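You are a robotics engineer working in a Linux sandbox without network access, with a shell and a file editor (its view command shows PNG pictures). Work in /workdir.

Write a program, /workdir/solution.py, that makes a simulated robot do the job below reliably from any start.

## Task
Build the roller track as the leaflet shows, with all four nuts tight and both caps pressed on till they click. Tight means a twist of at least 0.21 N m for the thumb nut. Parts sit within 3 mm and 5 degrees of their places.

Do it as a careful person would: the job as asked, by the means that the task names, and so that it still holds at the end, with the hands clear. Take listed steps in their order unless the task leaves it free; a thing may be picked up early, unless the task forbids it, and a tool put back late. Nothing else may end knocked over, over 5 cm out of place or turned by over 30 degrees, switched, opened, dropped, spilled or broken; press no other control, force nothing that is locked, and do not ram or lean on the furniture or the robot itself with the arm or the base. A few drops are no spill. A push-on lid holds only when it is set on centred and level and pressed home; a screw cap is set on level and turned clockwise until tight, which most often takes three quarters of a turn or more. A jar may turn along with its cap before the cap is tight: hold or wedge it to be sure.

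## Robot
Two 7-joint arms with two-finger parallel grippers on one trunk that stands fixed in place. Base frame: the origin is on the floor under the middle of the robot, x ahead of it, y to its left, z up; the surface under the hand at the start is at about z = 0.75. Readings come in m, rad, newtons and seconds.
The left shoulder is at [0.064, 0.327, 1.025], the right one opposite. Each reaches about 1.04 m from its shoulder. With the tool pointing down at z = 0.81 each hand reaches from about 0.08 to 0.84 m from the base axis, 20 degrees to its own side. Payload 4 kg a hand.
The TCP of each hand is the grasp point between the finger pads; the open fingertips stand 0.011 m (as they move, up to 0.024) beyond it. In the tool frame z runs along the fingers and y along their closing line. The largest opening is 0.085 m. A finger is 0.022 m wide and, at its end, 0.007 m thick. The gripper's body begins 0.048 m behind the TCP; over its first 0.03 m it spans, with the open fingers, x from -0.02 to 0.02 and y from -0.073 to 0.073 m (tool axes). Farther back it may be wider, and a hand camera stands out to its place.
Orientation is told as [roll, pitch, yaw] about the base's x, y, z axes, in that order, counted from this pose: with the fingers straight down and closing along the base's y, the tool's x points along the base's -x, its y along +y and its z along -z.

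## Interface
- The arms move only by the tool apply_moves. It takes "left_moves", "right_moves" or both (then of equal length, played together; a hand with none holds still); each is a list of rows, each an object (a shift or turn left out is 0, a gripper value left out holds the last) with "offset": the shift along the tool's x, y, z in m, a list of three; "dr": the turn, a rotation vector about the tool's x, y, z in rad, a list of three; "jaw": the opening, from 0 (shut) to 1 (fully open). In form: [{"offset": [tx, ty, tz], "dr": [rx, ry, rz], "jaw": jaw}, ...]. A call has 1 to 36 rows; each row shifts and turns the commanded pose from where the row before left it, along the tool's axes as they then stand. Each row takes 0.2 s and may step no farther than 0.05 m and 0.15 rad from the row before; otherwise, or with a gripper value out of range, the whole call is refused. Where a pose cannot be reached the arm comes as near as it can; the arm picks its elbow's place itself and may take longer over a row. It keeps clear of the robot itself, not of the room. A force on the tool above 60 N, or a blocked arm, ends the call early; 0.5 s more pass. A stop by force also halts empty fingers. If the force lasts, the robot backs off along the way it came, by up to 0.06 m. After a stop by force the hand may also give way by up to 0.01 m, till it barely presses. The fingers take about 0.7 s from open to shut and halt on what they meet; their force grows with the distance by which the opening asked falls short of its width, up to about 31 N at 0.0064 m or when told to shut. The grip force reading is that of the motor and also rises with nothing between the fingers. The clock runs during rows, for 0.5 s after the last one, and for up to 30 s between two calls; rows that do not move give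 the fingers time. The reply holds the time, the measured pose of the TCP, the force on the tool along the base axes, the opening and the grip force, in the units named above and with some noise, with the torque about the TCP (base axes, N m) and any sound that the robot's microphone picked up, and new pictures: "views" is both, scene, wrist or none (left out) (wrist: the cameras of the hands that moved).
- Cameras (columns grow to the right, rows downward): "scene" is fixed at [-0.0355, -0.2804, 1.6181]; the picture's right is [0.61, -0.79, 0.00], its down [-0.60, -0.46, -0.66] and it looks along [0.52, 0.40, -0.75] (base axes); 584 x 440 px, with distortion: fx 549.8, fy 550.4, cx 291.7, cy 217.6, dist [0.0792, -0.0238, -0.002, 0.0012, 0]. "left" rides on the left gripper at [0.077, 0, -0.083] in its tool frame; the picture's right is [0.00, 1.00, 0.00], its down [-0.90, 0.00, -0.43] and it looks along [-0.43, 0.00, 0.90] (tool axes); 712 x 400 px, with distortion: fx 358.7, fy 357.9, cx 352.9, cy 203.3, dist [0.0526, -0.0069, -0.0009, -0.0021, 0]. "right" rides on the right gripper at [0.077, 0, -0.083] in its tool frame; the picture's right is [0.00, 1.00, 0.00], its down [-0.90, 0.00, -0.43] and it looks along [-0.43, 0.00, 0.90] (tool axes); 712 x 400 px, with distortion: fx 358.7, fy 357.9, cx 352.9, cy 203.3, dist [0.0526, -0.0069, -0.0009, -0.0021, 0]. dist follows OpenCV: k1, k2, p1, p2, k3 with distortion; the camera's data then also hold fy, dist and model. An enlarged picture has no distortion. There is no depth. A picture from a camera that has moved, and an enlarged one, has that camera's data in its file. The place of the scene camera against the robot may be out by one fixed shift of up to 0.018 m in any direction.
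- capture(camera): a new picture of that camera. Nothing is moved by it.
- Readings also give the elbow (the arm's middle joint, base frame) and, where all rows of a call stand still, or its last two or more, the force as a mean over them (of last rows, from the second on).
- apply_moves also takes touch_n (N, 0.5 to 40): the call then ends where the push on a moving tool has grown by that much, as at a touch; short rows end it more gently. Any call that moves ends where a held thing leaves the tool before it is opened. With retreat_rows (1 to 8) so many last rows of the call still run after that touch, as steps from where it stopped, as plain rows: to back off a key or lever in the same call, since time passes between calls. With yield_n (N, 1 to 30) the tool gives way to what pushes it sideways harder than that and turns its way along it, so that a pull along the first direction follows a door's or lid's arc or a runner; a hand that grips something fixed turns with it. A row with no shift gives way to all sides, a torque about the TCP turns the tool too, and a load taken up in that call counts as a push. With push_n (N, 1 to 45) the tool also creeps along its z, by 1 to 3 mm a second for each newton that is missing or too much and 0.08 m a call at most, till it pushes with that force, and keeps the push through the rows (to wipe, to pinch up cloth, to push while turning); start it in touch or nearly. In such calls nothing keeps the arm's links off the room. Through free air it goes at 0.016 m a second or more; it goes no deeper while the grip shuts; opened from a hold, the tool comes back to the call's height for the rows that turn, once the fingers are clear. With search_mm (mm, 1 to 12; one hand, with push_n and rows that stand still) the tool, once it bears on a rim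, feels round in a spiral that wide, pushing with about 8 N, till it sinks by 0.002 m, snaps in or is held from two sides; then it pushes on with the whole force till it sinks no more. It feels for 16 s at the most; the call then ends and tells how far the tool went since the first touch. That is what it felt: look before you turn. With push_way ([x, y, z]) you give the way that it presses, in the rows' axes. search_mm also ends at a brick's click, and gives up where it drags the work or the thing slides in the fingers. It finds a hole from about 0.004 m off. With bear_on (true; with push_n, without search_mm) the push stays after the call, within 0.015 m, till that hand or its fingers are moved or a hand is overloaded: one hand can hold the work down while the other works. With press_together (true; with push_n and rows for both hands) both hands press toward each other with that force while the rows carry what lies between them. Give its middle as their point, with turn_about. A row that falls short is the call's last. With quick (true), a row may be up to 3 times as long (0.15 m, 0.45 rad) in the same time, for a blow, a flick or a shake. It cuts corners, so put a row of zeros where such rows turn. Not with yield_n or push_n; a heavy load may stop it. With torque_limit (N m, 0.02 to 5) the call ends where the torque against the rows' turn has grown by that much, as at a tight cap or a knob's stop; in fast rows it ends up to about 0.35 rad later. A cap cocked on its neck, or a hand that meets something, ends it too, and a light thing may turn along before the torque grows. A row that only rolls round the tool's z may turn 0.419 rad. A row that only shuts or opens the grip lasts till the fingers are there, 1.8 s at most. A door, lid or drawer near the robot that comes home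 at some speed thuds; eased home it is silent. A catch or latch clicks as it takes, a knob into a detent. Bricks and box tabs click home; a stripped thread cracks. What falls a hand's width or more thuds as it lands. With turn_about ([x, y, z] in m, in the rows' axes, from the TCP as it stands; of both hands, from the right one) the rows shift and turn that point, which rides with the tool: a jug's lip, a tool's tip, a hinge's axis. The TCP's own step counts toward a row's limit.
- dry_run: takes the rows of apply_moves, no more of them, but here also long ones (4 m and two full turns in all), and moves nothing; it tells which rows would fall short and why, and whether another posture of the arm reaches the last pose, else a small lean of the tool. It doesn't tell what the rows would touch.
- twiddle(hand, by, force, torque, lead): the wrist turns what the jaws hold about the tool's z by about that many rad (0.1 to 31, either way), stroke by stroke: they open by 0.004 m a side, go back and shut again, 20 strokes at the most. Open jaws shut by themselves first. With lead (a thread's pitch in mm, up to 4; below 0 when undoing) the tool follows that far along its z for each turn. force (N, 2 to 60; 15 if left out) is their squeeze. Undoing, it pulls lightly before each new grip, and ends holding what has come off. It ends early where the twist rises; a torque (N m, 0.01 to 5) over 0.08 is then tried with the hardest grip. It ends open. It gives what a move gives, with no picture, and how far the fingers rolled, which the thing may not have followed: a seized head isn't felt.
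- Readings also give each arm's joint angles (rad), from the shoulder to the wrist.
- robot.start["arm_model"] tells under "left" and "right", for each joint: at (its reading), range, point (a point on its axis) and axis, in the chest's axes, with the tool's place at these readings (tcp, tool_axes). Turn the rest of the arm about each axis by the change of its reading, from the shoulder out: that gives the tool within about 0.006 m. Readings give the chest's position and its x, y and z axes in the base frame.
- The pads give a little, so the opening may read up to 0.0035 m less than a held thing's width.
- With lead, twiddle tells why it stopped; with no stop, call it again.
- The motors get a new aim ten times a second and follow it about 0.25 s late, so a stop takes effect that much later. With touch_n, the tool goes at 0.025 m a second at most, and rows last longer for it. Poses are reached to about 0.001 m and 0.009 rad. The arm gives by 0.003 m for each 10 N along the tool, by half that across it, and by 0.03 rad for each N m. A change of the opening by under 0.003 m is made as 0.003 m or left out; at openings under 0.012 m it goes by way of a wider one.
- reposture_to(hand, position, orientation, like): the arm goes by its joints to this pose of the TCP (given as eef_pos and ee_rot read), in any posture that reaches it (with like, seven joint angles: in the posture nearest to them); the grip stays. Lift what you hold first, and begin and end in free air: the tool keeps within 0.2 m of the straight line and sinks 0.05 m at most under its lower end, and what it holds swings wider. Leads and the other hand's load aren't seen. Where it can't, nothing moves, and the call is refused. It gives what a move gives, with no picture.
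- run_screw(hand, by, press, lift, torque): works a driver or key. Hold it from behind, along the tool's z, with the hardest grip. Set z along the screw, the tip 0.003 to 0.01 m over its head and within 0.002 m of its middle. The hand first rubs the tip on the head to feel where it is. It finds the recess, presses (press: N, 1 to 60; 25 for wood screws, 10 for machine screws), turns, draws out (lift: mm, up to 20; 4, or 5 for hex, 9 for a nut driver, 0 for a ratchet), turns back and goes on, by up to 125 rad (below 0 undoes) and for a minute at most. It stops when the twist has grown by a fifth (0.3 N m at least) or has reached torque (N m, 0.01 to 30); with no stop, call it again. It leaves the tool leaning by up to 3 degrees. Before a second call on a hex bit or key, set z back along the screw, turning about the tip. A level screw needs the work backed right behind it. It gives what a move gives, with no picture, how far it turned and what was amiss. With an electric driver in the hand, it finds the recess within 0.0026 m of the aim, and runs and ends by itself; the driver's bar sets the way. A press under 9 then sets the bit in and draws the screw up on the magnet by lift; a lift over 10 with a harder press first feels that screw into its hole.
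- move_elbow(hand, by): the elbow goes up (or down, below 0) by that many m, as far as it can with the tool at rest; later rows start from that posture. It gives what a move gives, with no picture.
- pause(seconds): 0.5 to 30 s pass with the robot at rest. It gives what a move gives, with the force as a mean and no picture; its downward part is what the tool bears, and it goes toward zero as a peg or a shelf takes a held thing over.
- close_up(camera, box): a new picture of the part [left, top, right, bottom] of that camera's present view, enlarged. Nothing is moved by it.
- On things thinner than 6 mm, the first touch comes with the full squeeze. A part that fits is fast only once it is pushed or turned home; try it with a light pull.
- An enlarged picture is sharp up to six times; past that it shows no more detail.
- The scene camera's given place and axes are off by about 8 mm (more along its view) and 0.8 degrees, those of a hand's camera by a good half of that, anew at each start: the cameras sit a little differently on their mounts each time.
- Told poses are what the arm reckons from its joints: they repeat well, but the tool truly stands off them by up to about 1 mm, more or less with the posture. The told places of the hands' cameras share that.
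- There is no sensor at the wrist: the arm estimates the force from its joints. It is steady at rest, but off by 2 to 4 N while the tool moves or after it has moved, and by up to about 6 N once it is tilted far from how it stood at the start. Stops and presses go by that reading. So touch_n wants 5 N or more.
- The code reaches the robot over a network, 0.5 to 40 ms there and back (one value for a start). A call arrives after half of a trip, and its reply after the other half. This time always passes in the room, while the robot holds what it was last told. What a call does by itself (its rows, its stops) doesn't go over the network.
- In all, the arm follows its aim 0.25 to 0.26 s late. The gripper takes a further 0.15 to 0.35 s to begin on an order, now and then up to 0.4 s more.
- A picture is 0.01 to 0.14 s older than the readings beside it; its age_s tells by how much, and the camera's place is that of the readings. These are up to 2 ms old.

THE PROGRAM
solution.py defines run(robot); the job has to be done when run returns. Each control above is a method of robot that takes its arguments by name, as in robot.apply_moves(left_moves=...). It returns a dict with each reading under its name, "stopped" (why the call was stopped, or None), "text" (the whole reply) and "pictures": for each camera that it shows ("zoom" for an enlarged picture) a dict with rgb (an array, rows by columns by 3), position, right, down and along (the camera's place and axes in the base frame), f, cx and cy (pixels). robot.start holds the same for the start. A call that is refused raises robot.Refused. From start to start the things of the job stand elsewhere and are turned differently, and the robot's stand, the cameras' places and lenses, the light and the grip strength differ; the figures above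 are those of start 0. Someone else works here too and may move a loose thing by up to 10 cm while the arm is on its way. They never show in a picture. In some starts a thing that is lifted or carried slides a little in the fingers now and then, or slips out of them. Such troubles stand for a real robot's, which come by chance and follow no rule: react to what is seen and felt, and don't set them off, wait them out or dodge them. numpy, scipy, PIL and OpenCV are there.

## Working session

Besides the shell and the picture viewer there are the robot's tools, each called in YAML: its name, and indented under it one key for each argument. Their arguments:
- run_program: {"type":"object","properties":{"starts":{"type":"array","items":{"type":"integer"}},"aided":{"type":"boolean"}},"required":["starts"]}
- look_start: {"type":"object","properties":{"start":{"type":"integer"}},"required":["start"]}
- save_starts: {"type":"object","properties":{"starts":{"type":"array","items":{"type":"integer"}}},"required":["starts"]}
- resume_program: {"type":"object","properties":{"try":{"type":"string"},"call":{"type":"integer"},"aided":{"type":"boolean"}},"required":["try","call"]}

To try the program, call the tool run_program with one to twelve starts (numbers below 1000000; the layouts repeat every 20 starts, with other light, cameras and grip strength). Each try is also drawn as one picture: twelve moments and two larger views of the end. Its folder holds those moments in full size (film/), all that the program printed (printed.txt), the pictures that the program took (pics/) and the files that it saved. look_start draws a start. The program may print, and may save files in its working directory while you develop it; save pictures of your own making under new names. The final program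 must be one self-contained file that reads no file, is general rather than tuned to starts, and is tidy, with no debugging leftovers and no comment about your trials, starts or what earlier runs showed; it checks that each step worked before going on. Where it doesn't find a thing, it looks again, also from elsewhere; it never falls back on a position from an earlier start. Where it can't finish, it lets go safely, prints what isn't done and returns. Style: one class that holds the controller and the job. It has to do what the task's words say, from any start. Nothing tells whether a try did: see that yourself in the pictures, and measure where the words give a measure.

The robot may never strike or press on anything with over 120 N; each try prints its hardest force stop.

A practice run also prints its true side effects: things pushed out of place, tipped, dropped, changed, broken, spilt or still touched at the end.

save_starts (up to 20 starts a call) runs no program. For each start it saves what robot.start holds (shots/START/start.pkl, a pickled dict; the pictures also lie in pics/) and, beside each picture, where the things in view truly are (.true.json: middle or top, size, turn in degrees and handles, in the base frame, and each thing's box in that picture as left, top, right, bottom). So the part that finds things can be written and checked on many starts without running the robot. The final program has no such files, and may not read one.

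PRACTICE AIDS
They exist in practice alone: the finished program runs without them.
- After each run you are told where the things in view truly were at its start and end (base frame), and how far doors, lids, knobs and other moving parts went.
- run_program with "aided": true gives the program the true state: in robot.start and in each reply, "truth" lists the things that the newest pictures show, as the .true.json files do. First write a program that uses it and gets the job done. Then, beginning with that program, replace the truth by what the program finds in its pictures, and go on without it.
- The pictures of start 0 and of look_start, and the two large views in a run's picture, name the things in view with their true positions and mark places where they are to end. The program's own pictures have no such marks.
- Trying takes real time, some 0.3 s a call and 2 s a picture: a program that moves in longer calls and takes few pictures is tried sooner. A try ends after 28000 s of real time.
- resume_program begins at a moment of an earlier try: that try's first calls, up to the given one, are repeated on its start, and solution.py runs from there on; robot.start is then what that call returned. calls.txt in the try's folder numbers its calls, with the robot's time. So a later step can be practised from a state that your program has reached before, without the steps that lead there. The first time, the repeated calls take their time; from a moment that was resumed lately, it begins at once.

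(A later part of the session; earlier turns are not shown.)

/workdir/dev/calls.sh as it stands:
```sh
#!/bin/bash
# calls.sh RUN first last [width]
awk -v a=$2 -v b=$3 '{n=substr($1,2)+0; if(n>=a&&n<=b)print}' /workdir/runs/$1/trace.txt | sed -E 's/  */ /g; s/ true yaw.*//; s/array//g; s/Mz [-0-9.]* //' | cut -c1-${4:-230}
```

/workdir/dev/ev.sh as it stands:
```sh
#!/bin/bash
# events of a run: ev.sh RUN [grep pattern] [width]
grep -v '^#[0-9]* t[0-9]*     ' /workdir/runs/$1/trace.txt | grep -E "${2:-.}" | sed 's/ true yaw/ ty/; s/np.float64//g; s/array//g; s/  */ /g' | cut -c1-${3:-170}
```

run_program:
  starts: [80,81,83,88,90,91,92,93,96,82,85,89]
  aided: true

```text
start 80: the program ran to its end; ended at 3025 s after 1653 calls; force stops 0; side effects: none; picture: runs/017_start80/film.png
truly, at the start (base frame, m): track frame middle [0.51, 0.125, 0.797], turned -90.0 degrees; steel roller middle [0.32, 0.425, 0.774], turned 0.0 degrees; steel roller middle [0.374, 0.425, 0.774], turned 0.0 degrees; steel roller middle [0.428, 0.425, 0.774], turned 0.0 degrees; steel roller middle [0.482, 0.425, 0.774], turned 0.0 degrees; steel roller middle [0.536, 0.425, 0.774], turned 0.0 degrees; steel roller middle [0.59, 0.425, 0.774], turned 0.0 degrees; guide rail middle [0.37, 0.13, 0.765], turned -90.0 degrees; guide rail middle [0.318, 0.13, 0.765], turned -90.0 degrees; end stop middle [0.378, -0.102, 0.773], turned -101.0 degrees; thumb nut middle [0.363, -0.17, 0.766], turned 109.0 degrees; thumb nut middle [0.626, -0.27, 0.762], turned -45.0 degrees; peg cap middle [0.657, -0.069, 0.758], turned 140.0 degrees; thumb nut middle [0.579, -0.155, 0.766], turned 29.0 degrees; thumb nut middle [0.506, -0.291, 0.758], turned 33.0 degrees; peg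 cap middle [0.551, -0.252, 0.766], turned 159.0 degrees
truly, at the end (base frame, m): track frame middle [0.51, 0.125, 0.797], turned -90.0 degrees; steel roller middle [0.51, 0.266, 0.792], turned -90.0 degrees; steel roller middle [0.509, 0.215, 0.792], turned -90.0 degrees; steel roller middle [0.509, 0.165, 0.792], turned -90.0 degrees; steel roller middle [0.509, 0.065, 0.792], turned -91.0 degrees; steel roller middle [0.51, 0.016, 0.792], turned -90.0 degrees; steel roller middle [0.51, 0.115, 0.792], turned -90.0 degrees; guide rail middle [0.424, 0.139, 0.805], turned -90.0 degrees; guide rail middle [0.595, 0.141, 0.805], turned -90.0 degrees; end stop middle [0.509, -0.028, 0.813], turned -90.0 degrees; thumb nut middle [0.595, 0.24, 0.826], turned 47.0 degrees; thumb nut middle [0.425, 0.24, 0.826], turned 10.0 degrees; peg cap middle [0.512, -0.123, 0.766], turned -150.0 degrees; thumb nut middle [0.425, 0.04, 0.826], turned 101.0 degrees; thumb nut middle [0.595, 0.04, 0.826], turned 40.0 degrees; peg cap middle [0.465, -0.027, 0.838], turned 46.0 degrees
949 the thumb nut is not where it was
1527 the cap could not be turned the right way up
1782 the cap could not be turned the right way up
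1933 the cap could not be turned the right way up
2084 the cap could not be turned the right way up
2229 the cap could not be turned the right way up
2388 the cap could not be turned the right way up
2547 the cap could not be turned the right way up
2706 the cap could not be turned the right way up
2859 the cap could not be turned the right way up
3013 the cap could not be turned the right way up
Not done: 2 of 2 caps.
sim 3024.7 real 4330 calls 1653

start 81: the program ran to its end; ended at 1960 s after 1059 calls; force stops 0; side effects: none; picture: runs/017_start81/film.png
truly, at the start (base frame, m): track frame middle [0.56, 0.075, 0.797], turned -90.0 degrees; steel roller middle [0.37, 0.375, 0.774], turned 0.0 degrees; steel roller middle [0.424, 0.375, 0.774], turned 0.0 degrees; steel roller middle [0.478, 0.375, 0.774], turned 0.0 degrees; steel roller middle [0.532, 0.375, 0.774], turned 0.0 degrees; steel roller middle [0.586, 0.375, 0.774], turned 0.0 degrees; steel roller middle [0.64, 0.375, 0.774], turned 0.0 degrees; guide rail middle [0.42, 0.08, 0.765], turned -90.0 degrees; guide rail middle [0.368, 0.08, 0.765], turned -90.0 degrees; end stop middle [0.709, -0.176, 0.77], turned -93.0 degrees; thumb nut middle [0.457, -0.142, 0.766], turned 144.0 degrees; thumb nut middle [0.652, -0.26, 0.766], turned 10.0 degrees; peg cap middle [0.538, -0.161, 0.766], turned 3.0 degrees; thumb nut middle [0.399, -0.242, 0.766], turned 150.0 degrees; thumb nut middle [0.463, -0.342, 0.758], turned 98.0 degrees; peg cap middle [0.381, -0.296, 0.766], turned -102.0 degrees
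truly, at the end (base frame, m): track frame middle [0.56, 0.075, 0.797], turned -90.0 degrees; steel roller middle [0.561, 0.215, 0.792], turned -90.0 degrees; steel roller middle [0.56, 0.166, 0.792], turned -90.0 degrees; steel roller middle [0.56, 0.115, 0.792], turned -90.0 degrees; steel roller middle [0.56, 0.015, 0.792], turned -90.0 degrees; steel roller middle [0.56, -0.035, 0.792], turned -90.0 degrees; steel roller middle [0.56, 0.065, 0.792], turned -90.0 degrees; guide rail middle [0.476, 0.09, 0.805], turned -90.0 degrees; guide rail middle [0.646, 0.09, 0.805], turned -90.0 degrees; end stop middle [0.58, -0.178, 0.826], turned -91.0 degrees; thumb nut middle [0.475, 0.19, 0.826], turned -14.0 degrees; thumb nut middle [0.645, -0.01, 0.826], turned -104.0 degrees; peg cap middle [0.554, -0.369, 0.758], turned 46.0 degrees; thumb nut middle [0.475, -0.01, 0.826], turned -82.0 degrees; thumb nut middle [0.645, 0.19, 0.826], turned 156.0 degrees; peg cap middle [0.381, -0.296, 0.766], turned -102.0 degrees
891 the fingers did not close on the thumb nut as they should
1011 the thumb nut does not sit in the fingers as it should
1019 the right hand did not get where it was going (stopped in row 1 (
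1627 no loose end stop is in sight
1676 no loose end stop is in sight
1726 no loose end stop is in sight
1783 no loose end stop is in sight
1835 no loose end stop is in sight
1883 no loose end stop is in sight
1937 no loose end stop is in sight
Not done: 1 of 1 end stops.
Not done: 2 of 2 caps.
sim 1959.7 real 3042 calls 1059

start 83: the program ran to its end; ended at 2113 s after 1130 calls; force stops 0; side effects: none; picture: runs/017_start83/film.png
truly, at the start (base frame, m): track frame middle [0.66, 0.075, 0.797], turned -90.0 degrees; steel roller middle [0.47, 0.375, 0.774], turned 0.0 degrees; steel roller middle [0.524, 0.375, 0.774], turned 0.0 degrees; steel roller middle [0.578, 0.375, 0.774], turned 0.0 degrees; steel roller middle [0.632, 0.375, 0.774], turned 0.0 degrees; steel roller middle [0.686, 0.375, 0.774], turned 0.0 degrees; steel roller middle [0.74, 0.375, 0.774], turned 0.0 degrees; guide rail middle [0.52, 0.08, 0.765], turned -90.0 degrees; guide rail middle [0.468, 0.08, 0.765], turned -90.0 degrees; end stop middle [0.762, -0.13, 0.773], turned 90.0 degrees; thumb nut middle [0.512, -0.131, 0.766], turned -175.0 degrees; thumb nut middle [0.699, -0.341, 0.758], turned 95.0 degrees; peg cap middle [0.481, -0.236, 0.766], turned 161.0 degrees; thumb nut middle [0.607, -0.159, 0.766], turned 169.0 degrees; thumb nut middle [0.465, -0.111, 0.766], turned -138.0 degrees; peg cap middle [0.79, -0.328, 0.758], turned -158.0 degrees
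truly, at the end (base frame, m): track frame middle [0.579, 0.074, 0.797], turned -89.0 degrees; steel roller middle [0.579, 0.214, 0.792], turned -89.0 degrees; steel roller middle [0.579, 0.163, 0.792], turned -89.0 degrees; steel roller middle [0.58, 0.114, 0.792], turned -89.0 degrees; steel roller middle [0.581, 0.014, 0.792], turned -89.0 degrees; steel roller middle [0.582, -0.036, 0.792], turned -89.0 degrees; steel roller middle [0.581, 0.064, 0.792], turned -89.0 degrees; guide rail middle [0.493, 0.087, 0.805], turned -89.0 degrees; guide rail middle [0.664, 0.091, 0.805], turned -89.0 degrees; end stop middle [0.602, -0.172, 0.826], turned -179.0 degrees; thumb nut middle [0.495, -0.012, 0.826], turned -63.0 degrees; thumb nut middle [0.662, 0.19, 0.826], turned 43.0 degrees; peg cap middle [0.48, -0.236, 0.766], turned 161.0 degrees; thumb nut middle [0.492, 0.188, 0.826], turned 103.0 degrees; thumb nut middle [0.665, -0.01, 0.826], turned 104.0 degrees; peg cap middle [0.79, -0.328, 0.758], turned -158.0 degrees
truly, parts that move: flat cup carton second long base flap turns from 90 (shut) to 0 (open) degrees: 0 at the start, 0 to 0 on the way, 0 at the end; flat sock carton first long base flap turns from 90 (shut) to 0 (open) degrees: 0 at the start, 0 to 0 on the way, 0 at the end
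390 no loose roller is in sight
454 no loose roller is in sight
1313 the right hand did not get where it was going (stopped in row 9 (
1589 the right hand did not get where it was going (stopped in row 4 (
1798 the left hand did not get where it was going (None)
1941 no loose end stop is in sight
1995 no loose end stop is in sight
2047 no loose end stop is in sight
2091 no loose end stop is in sight
Not done: 1 of 1 end stops.
Not done: 2 of 2 caps.
sim 2113.3 real 3261 calls 1130

start 88: the program ran to its end; ended at 1326 s after 735 calls; force stops 0; side effects: none; picture: runs/017_start88/film.png
truly, at the start (base frame, m): track frame middle [0.51, 0.025, 0.797], turned -90.0 degrees; steel roller middle [0.32, 0.325, 0.774], turned 0.0 degrees; steel roller middle [0.374, 0.325, 0.774], turned 0.0 degrees; steel roller middle [0.428, 0.325, 0.774], turned 0.0 degrees; steel roller middle [0.482, 0.325, 0.774], turned 0.0 degrees; steel roller middle [0.536, 0.325, 0.774], turned 0.0 degrees; steel roller middle [0.59, 0.325, 0.774], turned 0.0 degrees; guide rail middle [0.37, 0.03, 0.765], turned -90.0 degrees; guide rail middle [0.318, 0.03, 0.765], turned -90.0 degrees; end stop middle [0.38, -0.2, 0.773], turned 60.0 degrees; thumb nut middle [0.549, -0.276, 0.766], turned -57.0 degrees; thumb nut middle [0.495, -0.363, 0.766], turned -166.0 degrees; peg cap middle [0.436, -0.286, 0.766], turned -19.0 degrees; thumb nut middle [0.635, -0.23, 0.758], turned -106.0 degrees; thumb nut middle [0.325, -0.324, 0.766], turned 51.0 degrees; peg cap middle [0.631, -0.318, 0.758], turned 167.0 degrees
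truly, at the end (base frame, m): track frame middle [0.511, 0.025, 0.797], turned -90.0 degrees; steel roller middle [0.51, 0.165, 0.792], turned -90.0 degrees; steel roller middle [0.51, 0.116, 0.792], turned -90.0 degrees; steel roller middle [0.51, 0.065, 0.792], turned 90.0 degrees; steel roller middle [0.51, -0.035, 0.792], turned -90.0 degrees; steel roller middle [0.51, -0.084, 0.792], turned -90.0 degrees; steel roller middle [0.51, 0.015, 0.792], turned -90.0 degrees; guide rail middle [0.426, 0.041, 0.805], turned -90.0 degrees; guide rail middle [0.596, 0.04, 0.805], turned -90.0 degrees; end stop middle [0.51, -0.128, 0.813], turned 90.0 degrees; thumb nut middle [0.426, -0.06, 0.826], turned -131.0 degrees; thumb nut middle [0.596, 0.14, 0.826], turned -58.0 degrees; peg cap middle [0.466, -0.128, 0.836], turned 30.0 degrees; thumb nut middle [0.596, -0.06, 0.826], turned 135.0 degrees; thumb nut middle [0.426, 0.14, 0.826], turned -157.0 degrees; peg cap middle [0.556, -0.128, 0.836], turned 167.0 degrees
1199 the cap is not where it was
sim 1326.0 real 2171 calls 735

start 90: the program ran to its end; ended at 1848 s after 925 calls; force stops 0; side effects: none; picture: runs/017_start90/film.png
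truly, at the start (base frame, m): track frame middle [0.56, 0.125, 0.797], turned -90.0 degrees; steel roller middle [0.37, 0.425, 0.774], turned 0.0 degrees; steel roller middle [0.424, 0.425, 0.774], turned 0.0 degrees; steel roller middle [0.478, 0.425, 0.774], turned 0.0 degrees; steel roller middle [0.532, 0.425, 0.774], turned 0.0 degrees; steel roller middle [0.586, 0.425, 0.774], turned 0.0 degrees; steel roller middle [0.64, 0.425, 0.774], turned 0.0 degrees; guide rail middle [0.42, 0.13, 0.765], turned -90.0 degrees; guide rail middle [0.368, 0.13, 0.765], turned -90.0 degrees; end stop middle [0.535, -0.098, 0.773], turned -90.0 degrees; thumb nut middle [0.411, -0.125, 0.766], turned 9.0 degrees; thumb nut middle [0.478, -0.228, 0.766], turned 28.0 degrees; peg cap middle [0.517, -0.16, 0.766], turned 104.0 degrees; thumb nut middle [0.556, -0.141, 0.766], turned -73.0 degrees; thumb nut middle [0.469, -0.289, 0.758], turned 45.0 degrees; peg cap middle [0.655, -0.208, 0.766], turned -101.0 degrees
truly, at the end (base frame, m): track frame middle [0.559, 0.126, 0.797], turned -90.0 degrees; steel roller middle [0.56, 0.267, 0.792], turned -91.0 degrees; steel roller middle [0.56, 0.216, 0.792], turned -91.0 degrees; steel roller middle [0.559, 0.166, 0.792], turned -91.0 degrees; steel roller middle [0.557, 0.067, 0.792], turned -91.0 degrees; steel roller middle [0.559, 0.016, 0.792], turned -90.0 degrees; steel roller middle [0.558, 0.116, 0.792], turned -91.0 degrees; guide rail middle [0.474, 0.142, 0.805], turned -90.0 degrees; guide rail middle [0.644, 0.141, 0.805], turned -90.0 degrees; end stop middle [0.565, -0.002, 0.806], turned -90.0 degrees; thumb nut middle [0.475, 0.242, 0.826], turned 39.0 degrees; thumb nut middle [0.645, 0.241, 0.826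], turned 151.0 degrees; peg cap middle [0.517, -0.16, 0.766], turned 104.0 degrees; thumb nut middle [0.473, 0.042, 0.826], turned 5.0 degrees; thumb nut middle [0.643, 0.041, 0.826], turned 97.0 degrees; peg cap middle [0.655, -0.208, 0.766], turned -101.0 degrees
770 the thumb nut does not go into its seat
1037 the left hand did not get where it was going (None)
1256 the end stop is not where it was
1321 the end stop is not where it was
1399 the fingers did not close on the end stop as they should
1509 the fingers did not close on the end stop as they should
1578 the end stop is not where it was
1685 the fingers did not close on the end stop as they should
1761 the fingers did not close on the end stop as they should
1837 the fingers did not close on the end stop as they should
Not done: 1 of 1 end stops.
Not done: 2 of 2 caps.
sim 1848.3 real 3050 calls 925

start 91: the program ran to its end; ended at 1439 s after 784 calls; force stops 0; side effects: none; picture: runs/017_start91/film.png
truly, at the start (base frame, m): track frame middle [0.51, -0.075, 0.797], turned -90.0 degrees; steel roller middle [0.32, 0.225, 0.774], turned 0.0 degrees; steel roller middle [0.374, 0.225, 0.774], turned 0.0 degrees; steel roller middle [0.428, 0.225, 0.774], turned 0.0 degrees; steel roller middle [0.482, 0.225, 0.774], turned 0.0 degrees; steel roller middle [0.536, 0.225, 0.774], turned 0.0 degrees; steel roller middle [0.59, 0.225, 0.774], turned 0.0 degrees; guide rail middle [0.37, -0.07, 0.765], turned -90.0 degrees; guide rail middle [0.318, -0.07, 0.765], turned -90.0 degrees; end stop middle [0.471, -0.313, 0.773], turned -99.0 degrees; thumb nut middle [0.321, -0.304, 0.766], turned 45.0 degrees; thumb nut middle [0.441, -0.469, 0.766], turned 101.0 degrees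; peg cap middle [0.509, -0.373, 0.766], turned -142.0 degrees; thumb nut middle [0.379, -0.25, 0.766], turned -46.0 degrees; thumb nut middle [0.63, -0.486, 0.758], turned -145.0 degrees; peg cap middle [0.358, -0.417, 0.766], turned 149.0 degrees
truly, at the end (base frame, m): track frame middle [0.51, -0.075, 0.797], turned -90.0 degrees; steel roller middle [0.509, 0.065, 0.792], turned -90.0 degrees; steel roller middle [0.509, 0.015, 0.792], turned -90.0 degrees; steel roller middle [0.51, -0.085, 0.792], turned -90.0 degrees; steel roller middle [0.51, -0.135, 0.792], turned -90.0 degrees; steel roller middle [0.51, -0.185, 0.792], turned -90.0 degrees; steel roller middle [0.51, -0.035, 0.792], turned 90.0 degrees; guide rail middle [0.596, -0.059, 0.805], turned -90.0 degrees; guide rail middle [0.426, -0.06, 0.805], turned -90.0 degrees; end stop middle [0.51, -0.229, 0.813], turned -90.0 degrees; thumb nut middle [0.425, 0.04, 0.826], turned 63.0 degrees; thumb nut middle [0.595, -0.16, 0.826], turned 73.0 degrees; peg cap middle [0.465, -0.228, 0.836], turned -110.0 degrees; thumb nut middle [0.425, -0.16, 0.826], turned 13.0 degrees; thumb nut middle [0.595, 0.04, 0.826], turned 171.0 degrees; peg cap middle [0.555, -0.228, 0.836], turned -132.0 degrees
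835 the fingers met something above the guide rail
sim 1438.7 real 2335 calls 784

start 92: the program ran to its end; ended at 1499 s after 786 calls; force stops 0; side effects: none; picture: runs/017_start92/film.png
truly, at the start (base frame, m): track frame middle [0.61, -0.025, 0.797], turned -90.0 degrees; steel roller middle [0.42, 0.275, 0.774], turned 0.0 degrees; steel roller middle [0.474, 0.275, 0.774], turned 0.0 degrees; steel roller middle [0.528, 0.275, 0.774], turned 0.0 degrees; steel roller middle [0.582, 0.275, 0.774], turned 0.0 degrees; steel roller middle [0.636, 0.275, 0.774], turned 0.0 degrees; steel roller middle [0.69, 0.275, 0.774], turned 0.0 degrees; guide rail middle [0.47, -0.02, 0.765], turned -90.0 degrees; guide rail middle [0.418, -0.02, 0.765], turned -90.0 degrees; end stop middle [0.695, -0.34, 0.773], turned 164.0 degrees; thumb nut middle [0.482, -0.258, 0.766], turned -150.0 degrees; thumb nut middle [0.505, -0.353, 0.766], turned -88.0 degrees; peg cap middle [0.582, -0.217, 0.766], turned 28.0 degrees; thumb nut middle [0.712, -0.226, 0.766], turned -71.0 degrees; thumb nut middle [0.452, -0.429, 0.759], turned 44.0 degrees; peg cap middle [0.458, -0.381, 0.766], turned -176.0 degrees
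truly, at the end (base frame, m): track frame middle [0.61, -0.025, 0.797], turned -90.0 degrees; steel roller middle [0.61, 0.115, 0.792], turned -90.0 degrees; steel roller middle [0.609, 0.065, 0.792], turned -90.0 degrees; steel roller middle [0.61, 0.015, 0.792], turned -90.0 degrees; steel roller middle [0.609, -0.085, 0.792], turned -90.0 degrees; steel roller middle [0.609, -0.134, 0.792], turned -90.0 degrees; steel roller middle [0.61, -0.035, 0.792], turned -90.0 degrees; guide rail middle [0.524, -0.009, 0.805], turned -90.0 degrees; guide rail middle [0.695, -0.009, 0.805], turned 90.0 degrees; end stop middle [0.609, -0.178, 0.813], turned -90.0 degrees; thumb nut middle [0.695, 0.09, 0.826], turned -8.0 degrees; thumb nut middle [0.525, 0.09, 0.826], turned -148.0 degrees; peg cap middle [0.565, -0.178, 0.836], turned -56.0 degrees; thumb nut middle [0.525, -0.11, 0.826], turned -159.0 degrees; thumb nut middle [0.695, -0.11, 0.826], turned -171.0 degrees; peg cap middle [0.655, -0.178, 0.836], turned -96.0 degrees
sim 1498.9 real 2326 calls 786

start 93: the program ran to its end; ended at 1140 s after 593 calls; force stops 0; side effects: none; picture: runs/017_start93/film.png
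truly, at the start (base frame, m): track frame middle [0.56, 0.025, 0.797], turned -90.0 degrees; steel roller middle [0.37, 0.325, 0.774], turned 0.0 degrees; steel roller middle [0.424, 0.325, 0.774], turned 0.0 degrees; steel roller middle [0.478, 0.325, 0.774], turned 0.0 degrees; steel roller middle [0.532, 0.325, 0.774], turned 0.0 degrees; steel roller middle [0.586, 0.325, 0.774], turned 0.0 degrees; steel roller middle [0.64, 0.325, 0.774], turned 0.0 degrees; guide rail middle [0.42, 0.03, 0.765], turned -90.0 degrees; guide rail middle [0.368, 0.03, 0.765], turned -90.0 degrees; end stop middle [0.691, -0.25, 0.765], turned 176.0 degrees; thumb nut middle [0.455, -0.218, 0.766], turned 174.0 degrees; thumb nut middle [0.353, -0.276, 0.766], turned -136.0 degrees; peg cap middle [0.415, -0.205, 0.766], turned 78.0 degrees; thumb nut middle [0.539, -0.233, 0.766], turned 148.0 degrees; thumb nut middle [0.434, -0.391, 0.758], turned -125.0 degrees; peg cap middle [0.356, -0.359, 0.766], turned 39.0 degrees
truly, at the end (base frame, m): track frame middle [0.56, 0.025, 0.797], turned -90.0 degrees; steel roller middle [0.559, 0.165, 0.792], turned 90.0 degrees; steel roller middle [0.559, 0.116, 0.792], turned -90.0 degrees; steel roller middle [0.561, 0.065, 0.792], turned 90.0 degrees; steel roller middle [0.559, -0.034, 0.792], turned -90.0 degrees; steel roller middle [0.56, -0.085, 0.792], turned -90.0 degrees; steel roller middle [0.56, 0.015, 0.792], turned -90.0 degrees; guide rail middle [0.475, 0.04, 0.805], turned -90.0 degrees; guide rail middle [0.539, 0.228, 0.765], turned 0.0 degrees; end stop middle [0.691, -0.25, 0.765], turned 176.0 degrees; thumb nut middle [0.455, -0.218, 0.766], turned 174.0 degrees; thumb nut middle [0.353, -0.276, 0.766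], turned -136.0 degrees; peg cap middle [0.415, -0.205, 0.766], turned 78.0 degrees; thumb nut middle [0.539, -0.233, 0.766], turned 148.0 degrees; thumb nut middle [0.434, -0.391, 0.758], turned -125.0 degrees; peg cap middle [0.356, -0.359, 0.766], turned 39.0 degrees
668 the guide rail is not where it was
741 the fingers met something above the guide rail
838 the fingers met something above the guide rail
907 there is no way to grip the guide rail as it lies
979 there is no way to grip the guide rail as it lies
1026 there is no way to grip the guide rail as it lies
1123 there is no way to grip the guide rail as it lies
Not done: 1 of 2 guide rails.
Not done: 4 of 4 thumb nuts.
Not done: 1 of 1 end stops.
Not done: 2 of 2 caps.
sim 1140.2 real 2006 calls 593

start 96: the program ran to its end; ended at 959 s after 498 calls; force stops 0; side effects: none; picture: runs/017_start96/film.png
truly, at the start (base frame, m): track frame middle [0.614, -0.008, 0.797], turned -90.0 degrees; steel roller middle [0.425, 0.293, 0.774], turned 0.0 degrees; steel roller middle [0.479, 0.293, 0.774], turned 0.0 degrees; steel roller middle [0.533, 0.292, 0.774], turned 0.0 degrees; steel roller middle [0.587, 0.292, 0.774], turned 0.0 degrees; steel roller middle [0.641, 0.292, 0.774], turned 0.0 degrees; steel roller middle [0.695, 0.292, 0.774], turned 0.0 degrees; guide rail middle [0.474, -0.002, 0.765], turned -90.0 degrees; guide rail middle [0.422, -0.002, 0.765], turned -90.0 degrees; end stop middle [0.589, -0.231, 0.773], turned -90.0 degrees; thumb nut middle [0.66, -0.288, 0.766], turned 180.0 degrees; thumb nut middle [0.556, -0.381, 0.766], turned -73.0 degrees; peg cap middle [0.581, -0.293, 0.766], turned 88.0 degrees; thumb nut middle [0.461, -0.252,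 0.766], turned 172.0 degrees; thumb nut middle [0.406, -0.336, 0.766], turned 95.0 degrees; peg cap middle [0.428, -0.438, 0.758], turned 172.0 degrees
truly, at the end (base frame, m): track frame middle [0.614, -0.008, 0.797], turned -90.0 degrees; steel roller middle [0.615, 0.133, 0.792], turned -90.0 degrees; steel roller middle [0.615, 0.082, 0.792], turned -90.0 degrees; steel roller middle [0.613, 0.033, 0.792], turned -90.0 degrees; steel roller middle [0.615, -0.068, 0.792], turned -90.0 degrees; steel roller middle [0.614, -0.117, 0.792], turned -90.0 degrees; steel roller middle [0.615, -0.017, 0.792], turned -90.0 degrees; guide rail middle [0.47, 0.003, 0.765], turned -92.0 degrees; guide rail middle [0.463, 0.008, 0.779], turned -92.0 degrees; end stop middle [0.589, -0.231, 0.773], turned -90.0 degrees; thumb nut middle [0.66, -0.288, 0.766], turned 180.0 degrees; thumb nut middle [0.556, -0.381, 0.766], turned -73.0 degrees; peg cap middle [0.581, -0.293, 0.766], turned 88.0 degrees; thumb nut middle [0.461, -0.252, 0.766], turned 172.0 degrees; thumb nut middle [0.406, -0.336, 0.766], turned 95.0 degrees; peg cap middle [0.428, -0.438, 0.758], turned 172.0 degrees
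truly, parts that move: flat cup carton first short base flap turns from 90 (shut) to 0 (open) degrees: 0.1 at the start, 0.1 to 0.1 on the way, 0.1 at the end; flat sock carton first short base flap turns from 90 (shut) to 0 (open) degrees: 0 at the start, 0 to 0 on the way, 0 at the end; used tissue carton first short base flap turns from 90 (shut) to 0 (open) degrees: -8.8 at the start, -8.8 to -8.8 on the way, -8.8 at the end; flat tea carton first short base flap turns from 90 (shut) to 0 (open) degrees: 0.1 at the start, 0.1 to 0.1 on the way, 0.1 at the end; flat biscuit carton first short base flap turns from 90 (shut) to 0 (open) degrees: 0.1 at the start, 0.1 to 0.1 on the way, 0.1 at the end
594 the guide rail is not where it was
690 the guide rail is not where it was
731 there is no way to grip the guide rail as it lies
849 the guide rail is not where it was
948 the guide rail is not where it was
Not done: 2 of 2 guide rails.
Not done: 4 of 4 thumb nuts.
Not done: 1 of 1 end stops.
Not done: 2 of 2 caps.
sim 958.6 real 1888 calls 498

start 82: the program ran to its end; ended at 1444 s after 734 calls; force stops 0; side effects: rt guide on the floor; picture: runs/017_start82/film.png
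truly, at the start (base frame, m): track frame middle [0.71, -0.025, 0.797], turned -90.0 degrees; steel roller middle [0.52, 0.275, 0.774], turned 0.0 degrees; steel roller middle [0.574, 0.275, 0.774], turned 0.0 degrees; steel roller middle [0.628, 0.275, 0.774], turned 0.0 degrees; steel roller middle [0.682, 0.275, 0.774], turned 0.0 degrees; steel roller middle [0.736, 0.275, 0.774], turned 0.0 degrees; steel roller middle [0.79, 0.275, 0.774], turned 0.0 degrees; guide rail middle [0.57, -0.02, 0.765], turned -90.0 degrees; guide rail middle [0.518, -0.02, 0.765], turned -90.0 degrees; end stop middle [0.685, -0.248, 0.773], turned -90.0 degrees; thumb nut middle [0.585, -0.252, 0.766], turned 115.0 degrees; thumb nut middle [0.69, -0.36, 0.766], turned -49.0 degrees; peg cap middle [0.702, -0.288, 0.766], turned -146.0 degrees; thumb nut middle [0.858, -0.209, 0.758], turned -102.0 degrees; thumb nut middle [0.765, -0.439, 0.758], turned -4.0 degrees; peg cap middle [0.688, -0.432, 0.758], turned 7.0 degrees
truly, at the end (base frame, m): track frame middle [0.617, -0.022, 0.797], turned -86.0 degrees; steel roller middle [0.61, 0.118, 0.792], turned -87.0 degrees; steel roller middle [0.612, 0.067, 0.792], turned -87.0 degrees; steel roller middle [0.616, 0.018, 0.792], turned -86.0 degrees; steel roller middle [0.622, -0.082, 0.792], turned -86.0 degrees; steel roller middle [0.625, -0.131, 0.792], turned -86.0 degrees; steel roller middle [0.619, -0.032, 0.792], turned 94.0 degrees; guide rail middle [0.439, -0.026, 0.009], turned -86.0 degrees; guide rail middle [0.532, -0.012, 0.805], turned -86.0 degrees; end stop middle [0.684, -0.248, 0.773], turned -90.0 degrees; thumb nut middle [0.584, -0.252, 0.766], turned 115.0 degrees; thumb nut middle [0.689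, -0.36, 0.766], turned -49.0 degrees; peg cap middle [0.701, -0.288, 0.766], turned -146.0 degrees; thumb nut middle [0.858, -0.209, 0.758], turned -102.0 degrees; thumb nut middle [0.765, -0.439, 0.758], turned -4.0 degrees; peg cap middle [0.688, -0.432, 0.758], turned 7.0 degrees
893 the fingers met something above the guide rail
990 the guide rail is not where it was
1025 no loose guide rail is in sight
1087 no loose guide rail is in sight
1154 no loose guide rail is in sight
1217 no loose guide rail is in sight
1287 no loose guide rail is in sight
1351 no loose guide rail is in sight
1411 no loose guide rail is in sight
Not done: 1 of 2 guide rails.
Not done: 4 of 4 thumb nuts.
Not done: 1 of 1 end stops.
Not done: 2 of 2 caps.
sim 1444.5 real 2502 calls 734

start 85: the program ran to its end; ended at 2161 s after 1165 calls; force stops 0; side effects: none; picture: runs/017_start85/film.png
truly, at the start (base frame, m): track frame middle [0.668, 0.078, 0.797], turned -90.0 degrees; steel roller middle [0.479, 0.379, 0.774], turned 0.0 degrees; steel roller middle [0.533, 0.379, 0.774], turned 0.0 degrees; steel roller middle [0.587, 0.378, 0.774], turned 0.0 degrees; steel roller middle [0.641, 0.378, 0.774], turned 0.0 degrees; steel roller middle [0.695, 0.378, 0.774], turned 0.0 degrees; steel roller middle [0.749, 0.378, 0.774], turned 0.0 degrees; guide rail middle [0.528, 0.084, 0.765], turned -90.0 degrees; guide rail middle [0.476, 0.084, 0.765], turned -90.0 degrees; end stop middle [0.793, -0.232, 0.771], turned -145.0 degrees; thumb nut middle [0.705, -0.126, 0.766], turned 81.0 degrees; thumb nut middle [0.566, -0.312, 0.766], turned 12.0 degrees; peg cap middle [0.509, -0.09, 0.766], turned 51.0 degrees; thumb nut middle [0.556, -0.151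, 0.766], turned 119.0 degrees; thumb nut middle [0.751, -0.338, 0.758], turned -25.0 degrees; peg cap middle [0.453, -0.191, 0.766], turned 79.0 degrees
truly, at the end (base frame, m): track frame middle [0.575, 0.077, 0.797], turned -91.0 degrees; steel roller middle [0.58, 0.216, 0.792], turned -91.0 degrees; steel roller middle [0.579, 0.166, 0.792], turned -91.0 degrees; steel roller middle [0.578, 0.116, 0.792], turned -91.0 degrees; steel roller middle [0.576, 0.017, 0.792], turned -91.0 degrees; steel roller middle [0.574, -0.033, 0.792], turned -91.0 degrees; steel roller middle [0.577, 0.066, 0.792], turned -91.0 degrees; guide rail middle [0.49, 0.093, 0.805], turned -91.0 degrees; guide rail middle [0.661, 0.09, 0.805], turned -91.0 degrees; end stop middle [0.792, -0.232, 0.771], turned -145.0 degrees; thumb nut middle [0.493, 0.193, 0.826], turned 11.0 degrees; thumb nut middle [0.659, -0.01, 0.826], turned 31.0 degrees; peg cap middle [0.634, -0.184, 0.766], turned -64.0 degrees; thumb nut middle [0.489, -0.007, 0.826], turned -176.0 degrees; thumb nut middle [0.537, -0.171, 0.771], turned -150.0 degrees; peg cap middle [0.452, -0.191, 0.766], turned 80.0 degrees
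1030 the thumb nut could not be turned the right way up
1197 the thumb nut could not be turned the right way up
1358 the thumb nut could not be turned the right way up
1522 the thumb nut could not be turned the right way up
1682 the thumb nut could not be turned the right way up
1844 the thumb nut could not be turned the right way up
1996 the thumb nut could not be turned the right way up
2148 the thumb nut could not be turned the right way up
Not done: 4 of 4 thumb nuts.
Not done: 1 of 1 end stops.
Not done: 2 of 2 caps.
sim 2160.7 real 3350 calls 1165

start 89: the program ran to its end; ended at 2158 s after 1133 calls; force stops 0; side effects: none; picture: runs/017_start89/film.png
truly, at the start (base frame, m): track frame middle [0.664, 0.079, 0.797], turned -90.0 degrees; steel roller middle [0.475, 0.38, 0.774], turned 0.0 degrees; steel roller middle [0.529, 0.38, 0.774], turned 0.0 degrees; steel roller middle [0.583, 0.379, 0.774], turned 0.0 degrees; steel roller middle [0.637, 0.379, 0.774], turned 0.0 degrees; steel roller middle [0.691, 0.379, 0.774], turned 0.0 degrees; steel roller middle [0.745, 0.379, 0.774], turned 0.0 degrees; guide rail middle [0.524, 0.085, 0.765], turned -90.0 degrees; guide rail middle [0.472, 0.085, 0.765], turned -90.0 degrees; end stop middle [0.809, -0.215, 0.76], turned 170.0 degrees; thumb nut middle [0.548, -0.172, 0.766], turned -54.0 degrees; thumb nut middle [0.476, -0.278, 0.766], turned -139.0 degrees; peg cap middle [0.492, -0.149, 0.766], turned 29.0 degrees; thumb nut middle [0.699, -0.186, 0.766], turned 85.0 degrees; thumb nut middle [0.453, -0.215, 0.766], turned -44.0 degrees; peg cap middle [0.48, -0.341, 0.758], turned 67.0 degrees
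truly, at the end (base frame, m): track frame middle [0.572, 0.081, 0.797], turned -89.0 degrees; steel roller middle [0.571, 0.221, 0.792], turned -88.0 degrees; steel roller middle [0.571, 0.171, 0.792], turned -89.0 degrees; steel roller middle [0.574, 0.071, 0.792], turned -88.0 degrees; steel roller middle [0.577, -0.029, 0.792], turned -88.0 degrees; steel roller middle [0.575, 0.021, 0.792], turned -88.0 degrees; steel roller middle [0.572, 0.121, 0.792], turned -88.0 degrees; guide rail middle [0.658, 0.098, 0.805], turned -89.0 degrees; guide rail middle [0.486, 0.095, 0.805], turned -89.0 degrees; end stop middle [0.576, -0.072, 0.813], turned 91.0 degrees; thumb nut middle [0.655, 0.198, 0.826], turned -31.0 degrees; thumb nut middle [0.659, -0.002, 0.826], turned -119.0 degrees; peg cap middle [0.531, -0.073, 0.836], turned 136.0 degrees; thumb nut middle [0.49, -0.006, 0.826], turned -40.0 degrees; thumb nut middle [0.485, 0.194, 0.826], turned 94.0 degrees; peg cap middle [0.621, -0.07, 0.836], turned 5.0 degrees
truly, parts that move: flat cup carton second long base flap turns from 90 (shut) to 0 (open) degrees: 0 at the start, 0 to 0 on the way, 0 at the end; flat sock carton first short base flap turns from 90 (shut) to 0 (open) degrees: 0 at the start, 0 to 0 on the way, 0 at the end; flat cup carton first short base flap turns from 90 (shut) to 0 (open) degrees: 0.1 at the start, 0.1 to 0.1 on the way, 0.1 at the end; flat tea carton first short base flap turns from 90 (shut) to 0 (open) degrees: 0.1 at the start, 0.1 to 0.1 on the way, 0.1 at the end; flat sock carton first long base flap turns from 90 (shut) to 0 (open) degrees: 0 at the start, 0 to 0 on the way, 0 at the end; used tissue carton first long base flap turns from 90 (shut) to 0 (open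) degrees: -9.8 at the start, -9.8 to -9.8 on the way, -9.8 at the end
434 the fingers did not close on the guide rail as they should
513 the fingers did not close on the guide rail as they should
829 the right hand did not get where it was going (stopped in row 4 (r
1412 the right hand did not get where it was going (None)
1490 the right hand did not get where it was going (None)
1583 the right hand did not get where it was going (None)
1772 the left hand did not get where it was going (None)
1876 the end stop is not where it was
sim 2157.7 real 3398 calls 1133
```

```bash
cd /workdir; ev(){ dev/ev.sh $1 . 220 | awk -v a=$2 -v b=$3 '{n=substr($1,2)+0; if(n>=a&&n<=b)print}' | grep -v -E 'review|track' | sed -E 's/ [0-9.]+s / /; s/ ty.*//; s/\{.final.: False[^}]*\}/A/; s/ t[0-9]+ / /' | cut -c1-${4:-150} | uniq -c; }; declare -f ev > dev/ev_fn.sh; grep -n TROUBLE runs/017_start85/trace.txt | sed -n 1,14p | cut -c1-100;  ev 017_start85 560 680
```

```text
278:#286 t484 TROUBLE INJECTED drop of guide rail row 3
313:#326 t570 TROUBLE INJECTED drop of guide rail row 0
348:#366 t654 TROUBLE INJECTED drop of guide rail row 2
473:#484 t866 TROUBLE INJECTED drop of thumb nut row 1
593:#569 t1030 TROUBLE the thumb nut could not be turned the right way up
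714:#655 t1197 TROUBLE the thumb nut could not be turned the right way up
832:#738 t1358 TROUBLE the thumb nut could not be turned the right way up
953:#824 t1522 TROUBLE the thumb nut could not be turned the right way up
1071:#907 t1682 TROUBLE the thumb nut could not be turned the right way up
1190:#991 t1844 TROUBLE the thumb nut could not be turned the right way up
1309:#1075 t1996 TROUBLE the thumb nut could not be turned the right way up
1428:#1159 t2148 TROUBLE the thumb nut could not be turned the right way up
      1 #569 identify sup 0.66 [0.61] thumb nut [ 0.5421 -0.1711 0.7702] z[-0.5 0.87 -0. ] x[ 0. -0.] err [-0.9 -0.1 -0.8]
      1 #569 TROUBLE the thumb nut could not be turned the right way up
      1 #600 survey frame [0.5744 0.0764 0.7566] z[0. 0. 1.] x[ 1. -0.023] err [-0.6 -0.6 -0.9]
      1 #600 loose [(' nut', [0.541, -0.171, 0.771], [-1.0, 0.0, -0.0]), ('stop', [0.792, -0.232, 0.768], [0.07, 0.11, 0.99])]
      2 #600 plan thumb nut {} None
      3 #600 plan thumb nut A None
      1 #600 plan thumb nut A ('right', 0.24, 'pick', ([-59., -0., -0.]), 'place', ([-150., -0., -0.]), 'grip', ([-3. , -0. , 16.4]), 0.011)
      1 #604 identify sup 0.76 [0.7 0.77 0.53 0.65] thumb nut [ 0.5411 -0.1704 0.7717] z[-0.5 0.86 0. ] x[-0. 0.] err [-1.9 0.6 0.7]
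      1 #604 plan thumb nut {} None
      3 #604 plan thumb nut A None
      1 #604 plan thumb nut A ('right', 0.06, 'pick', ([-60., 0., 0.]), 'place', ([-150., -0., -0.]), 'grip', ([-3. , -0. , 16.4]), 0.011)
      1 #616 identify sup 0.84 [0.78] thumb nut [ 0.5408 -0.1717 0.7715] z[0.87 0.5 0. ] x[0. 0.] err [-1.2 0.3 0.5]
      1 #616 plan thumb nut {} None
      3 #616 plan thumb nut A None
      1 #616 plan thumb nut A ('right', 0.01, 'pick', ([-150., 0., -0.]), 'place', ([-150., -0., -0.]), 'grip', ([-3. , 0. , 16.4]), 0.011)
      1 #618 identify sup 0.84 [0.77 0.74] thumb nut [ 0.541 -0.1718 0.7715] z[0.87 0.5 0. ] x[0. 0.] err [-1. 0.2 0.5]
      1 #618 plan thumb nut {} None
      3 #618 plan thumb nut A None
      1 #618 plan thumb nut A ('right', 0.01, 'pick', ([-150., 0., -0.]), 'place', ([-150., -0., -0.]), 'grip', ([-3. , 0. , 16.4]), 0.011)
      1 #629 identify sup 0.84 [0.78] thumb nut [ 0.5422 -0.1706 0.7714] z[0.87 0.5 0. ] x[0. 0.] err [-0.8 0.4 0.4]
      1 #629 plan thumb nut {} None
      3 #629 plan thumb nut A None
      1 #629 plan thumb nut A ('right', 0.01, 'pick', ([-150., 0., -0.]), 'place', ([-150., -0., -0.]), 'grip', ([-3. , -0. , 16.4]), 0.011)
      1 #631 identify sup 0.88 [0.78 0.8 ] thumb nut [ 0.5422 -0.1706 0.7712] z[0.87 0.5 0. ] x[0. 0.] err [-0.8 0.4 0.2]
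      1 #631 plan thumb nut {} None
      3 #631 plan thumb nut A None
      1 #631 plan thumb nut A ('right', 0.01, 'pick', ([-150., 0., -0.]), 'place', ([-150., -0., -0.]), 'grip', ([-3. , -0. , 16.4]), 0.011)
      1 #642 identify sup 0.84 [0.78] thumb nut [ 0.5419 -0.1707 0.7715] z[0.87 0.5 0. ] x[0. 0.] err [-1.1 0.3 0.5]
      1 #642 plan thumb nut {} None
      3 #642 plan thumb nut A None
      1 #642 plan thumb nut A ('right', 0.01, 'pick', ([-150., 0., -0.]), 'place', ([-150., -0., -0.]), 'grip', ([-3. , -0. , 16.4]), 0.011)
      1 #644 identify sup 0.84 [0.77 0.74] thumb nut [ 0.5416 -0.1707 0.7706] z[0.87 0.5 0. ] x[0. 0.] err [-1.4 0.3 -0.4]
      1 #644 plan thumb nut {} None
      3 #644 plan thumb nut A None
      1 #644 plan thumb nut A ('right', 0.01, 'pick', ([-150., 0., -0.]), 'place', ([-150., -0., -0.]), 'grip', ([-3. , -0. , 16.4]), 0.011)
      1 #655 identify sup 0.85 [0.79] thumb nut [ 0.542 -0.1706 0.7713] z[0.87 0.5 0. ] x[0. 0.] err [-1. 0.4 0.3]
      1 #655 TROUBLE the thumb nut could not be turned the right way up
```

```bash
cd /workdir; for r in 83 89 90; do for n in $(grep "going (None)" runs/017_start$r/trace.txt | cut -d' ' -f1 | tr -d '#'); do echo "== $r $n"; dev/calls.sh 017_start$r $((n-9)) $n 330 | grep -v -E "None$|review|identify|track|survey|loose" | sed -E 's/F \[[^]]*\] //' | (grep plan | tail -1; true); dev/calls.sh 017_start$r $((n-3)) $n 330 | grep apply | sed -E 's/F \[[^]]*\] //; s/(right|left) hand out of reach, approached as far as the arm can//'; done; done
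```

```text
== 83 950
#946 t1786 plan end stop {} 0.5s ('left', 4.57, 'pick', ([ 30., 25., -43.]), 'place', ([-179., 0., -40.]), 'grip', ([ 0. , 0. , 17.9]), 0.011)
#947 t1788 apply r [ 0.6342 -0.1981 0.9732] [-0. 1.05 -1.05] w 0.0605 q [-0.2 1.3 -0.7 0.4 -0.3 2. 1.9] 
#949 t1797 apply l [ 0.6092 -0.177 0.9087] [-0.02 -0.88 0.53] w 0.0508 q [ 1. 1.3 -0.5 0.5 1.3 1.6 1.4] 
#950 t1798 apply l [ 0.6129 -0.1779 0.9067] [-0.04 -0.88 0.55] w 0.0513 q [ 1. 1.3 -0.5 0.5 1.3 1.6 1.4] 
== 89 749
#748 t1407 plan thumb nut {'final': False, 'slant': 0} 0.3s ('right', 0.02, 'pick', ([-147., -0., 0.]), 'place', ([-150., -0., -0.]), 'grip', ([-3. , 0. , 16.4]), 0.011)
#746 t1406 apply r [ 0.5743 -0.1825 0.9013] [-0.3 -0.49 -2.44] w 0.0579 q [ 0.2 1.2 -0.1 0.5 0. 2. 0.3] : row 11 (row 11: joint 6 at its end (1 is at the shoulder); short by 0.004 m and 0.017 rad)
#747 t1407 apply r [ 0.5833 -0.1769 0.8457] [-0.3 -0.5 -2.44] w 0.0579 q [ 0.2 1.3 -0.1 0.4 0. 2. 0.3] 
#749 t1412 apply r [ 0.576 -0.1781 0.89 ] [-0.3 -0.5 -2.44] w 0.0579 q [ 0.2 1.2 -0.1 0.5 0. 2.1 0.3] : row 2 (row 2: joint 6 at its end (1 is at the shoulder); short by 0.009 m and 0.0 rad)
== 89 788
#782 t1479 plan thumb nut {'final': False, 'slant': 0} 0.3s ('right', 6.65, 'pick', ([-146., -4., 33.]), 'place', ([-60., 52., 30.]), 'grip', ([-4.2, -0. , 23.2]), 0.011)
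#785 t1486 apply r [ 0.5834 -0.1617 0.7886] [-0.3 -0.5 -2.46] w 0.039 q [ 0.2 1.3 -0.1 0.5 -0. 1.9 0.3] 
#786 t1487 apply r [ 0.5831 -0.1606 0.7887] [-0.3 -0.5 -2.46] w 0.0269 q [ 0.2 1.3 -0.1 0.5 -0. 1.9 0.3] 
#787 t1489 apply r [ 0.5857 -0.1656 0.8079] [-0.3 -0.5 -2.47] w 0.0269 q [ 0.2 1.3 -0.1 0.4 -0. 2. 0.3] 
#788 t1490 apply r [ 0.5736 -0.169 0.8932] [-0.3 -0.5 -2.47] w 0.0269 q [ 0.2 1.2 -0.2 0.5 0. 2. 0.3] : row 3 (row 3: joint 6 at its end (1 is at the shoulder); short by 0.006 m and 0.0 rad)
== 89 832
#826 t1572 plan thumb nut {'final': False, 'slant': 0} 0.3s ('right', 6.71, 'pick', ([-146., -4., 33.]), 'place', ([-60., 52., 30.]), 'grip', ([-3.5, -0. , 24.3]), 0.011)
#829 t1580 apply r [ 0.5813 -0.162 0.7886] [-0.3 -0.5 -2.47] w 0.039 q [ 0.2 1.3 -0.2 0.5 0.1 1.9 0.3] 
#830 t1581 apply r [ 0.5816 -0.1623 0.788 ] [-0.31 -0.51 -2.46] w 0.0269 q [ 0.2 1.4 -0.2 0.5 0.1 1.9 0.3] 
#831 t1582 apply r [ 0.5836 -0.1664 0.8072] [-0.31 -0.51 -2.46] w 0.0262 q [ 0.2 1.3 -0.2 0.4 0.1 2. 0.3] 
#832 t1583 apply r [ 0.5723 -0.1698 0.8945] [-0.31 -0.5 -2.47] w 0.0262 q [ 0.2 1.2 -0.2 0.5 0. 2.1 0.3] : row 3 (row 3: joint 6 at its end (1 is at the shoulder); short by 0.006 m and 0.0 rad)
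== 89 923
#920 t1756 plan end stop {} 1.7s ('left', 4.43, 'pick', ([ 23., 21., -46.]), 'place', ([-179., 1., -40.]), 'grip', ([-0. , 0. , 17.9]), 0.011)
#921 t1758 apply r [ 0.656 -0.182 0.9696] [-0. -0.87 1.05] w 0.0602 q [-0.3 0.6 -0.2 1.7 -1. 0.8 -1.2] 
#923 t1772 apply l [ 0.6579 -0.1752 0.9105] [-0.02 -0.89 0.43] w 0.0512 q [ 0.9 1.3 -0.4 0.5 1.3 1.4 1.5] 
== 90 555
#554 t1036 plan thumb nut {} 0.8s ('left', 0.45, 'pick', ([-125., -0., -0.]), 'place', ([120., 0., 0.]), 'grip', ([ 0. , 0. , 19.4]), 0.011)
#552 t1035 apply l [ 0.4016 -0.1808 0.8063] [ 0. 1.05 -2.61] w 0.0377 q [ 1.7 1.4 0.8 1. 0.2 1.3 -1.9] 
#553 t1036 apply l [ 0.4015 -0.1815 0.8469] [ 0. 1.05 -2.61] w 0.0595 q [ 1.7 1.3 0.8 1. 0.2 1.3 -1.9] : row 2 (row 2: the arm would meet the other arm; short by 0.009 m and 0.0 rad)
#555 t1037 apply l [ 0.4015 -0.1815 0.8467] [ 0. 1.05 -2.61] w 0.0595 q [ 1.7 1.3 0.8 1. 0.2 1.3 -1.9] : row 1 (row 1: the arm would meet the other arm; short by 0.028 m and 0.0 rad)
```

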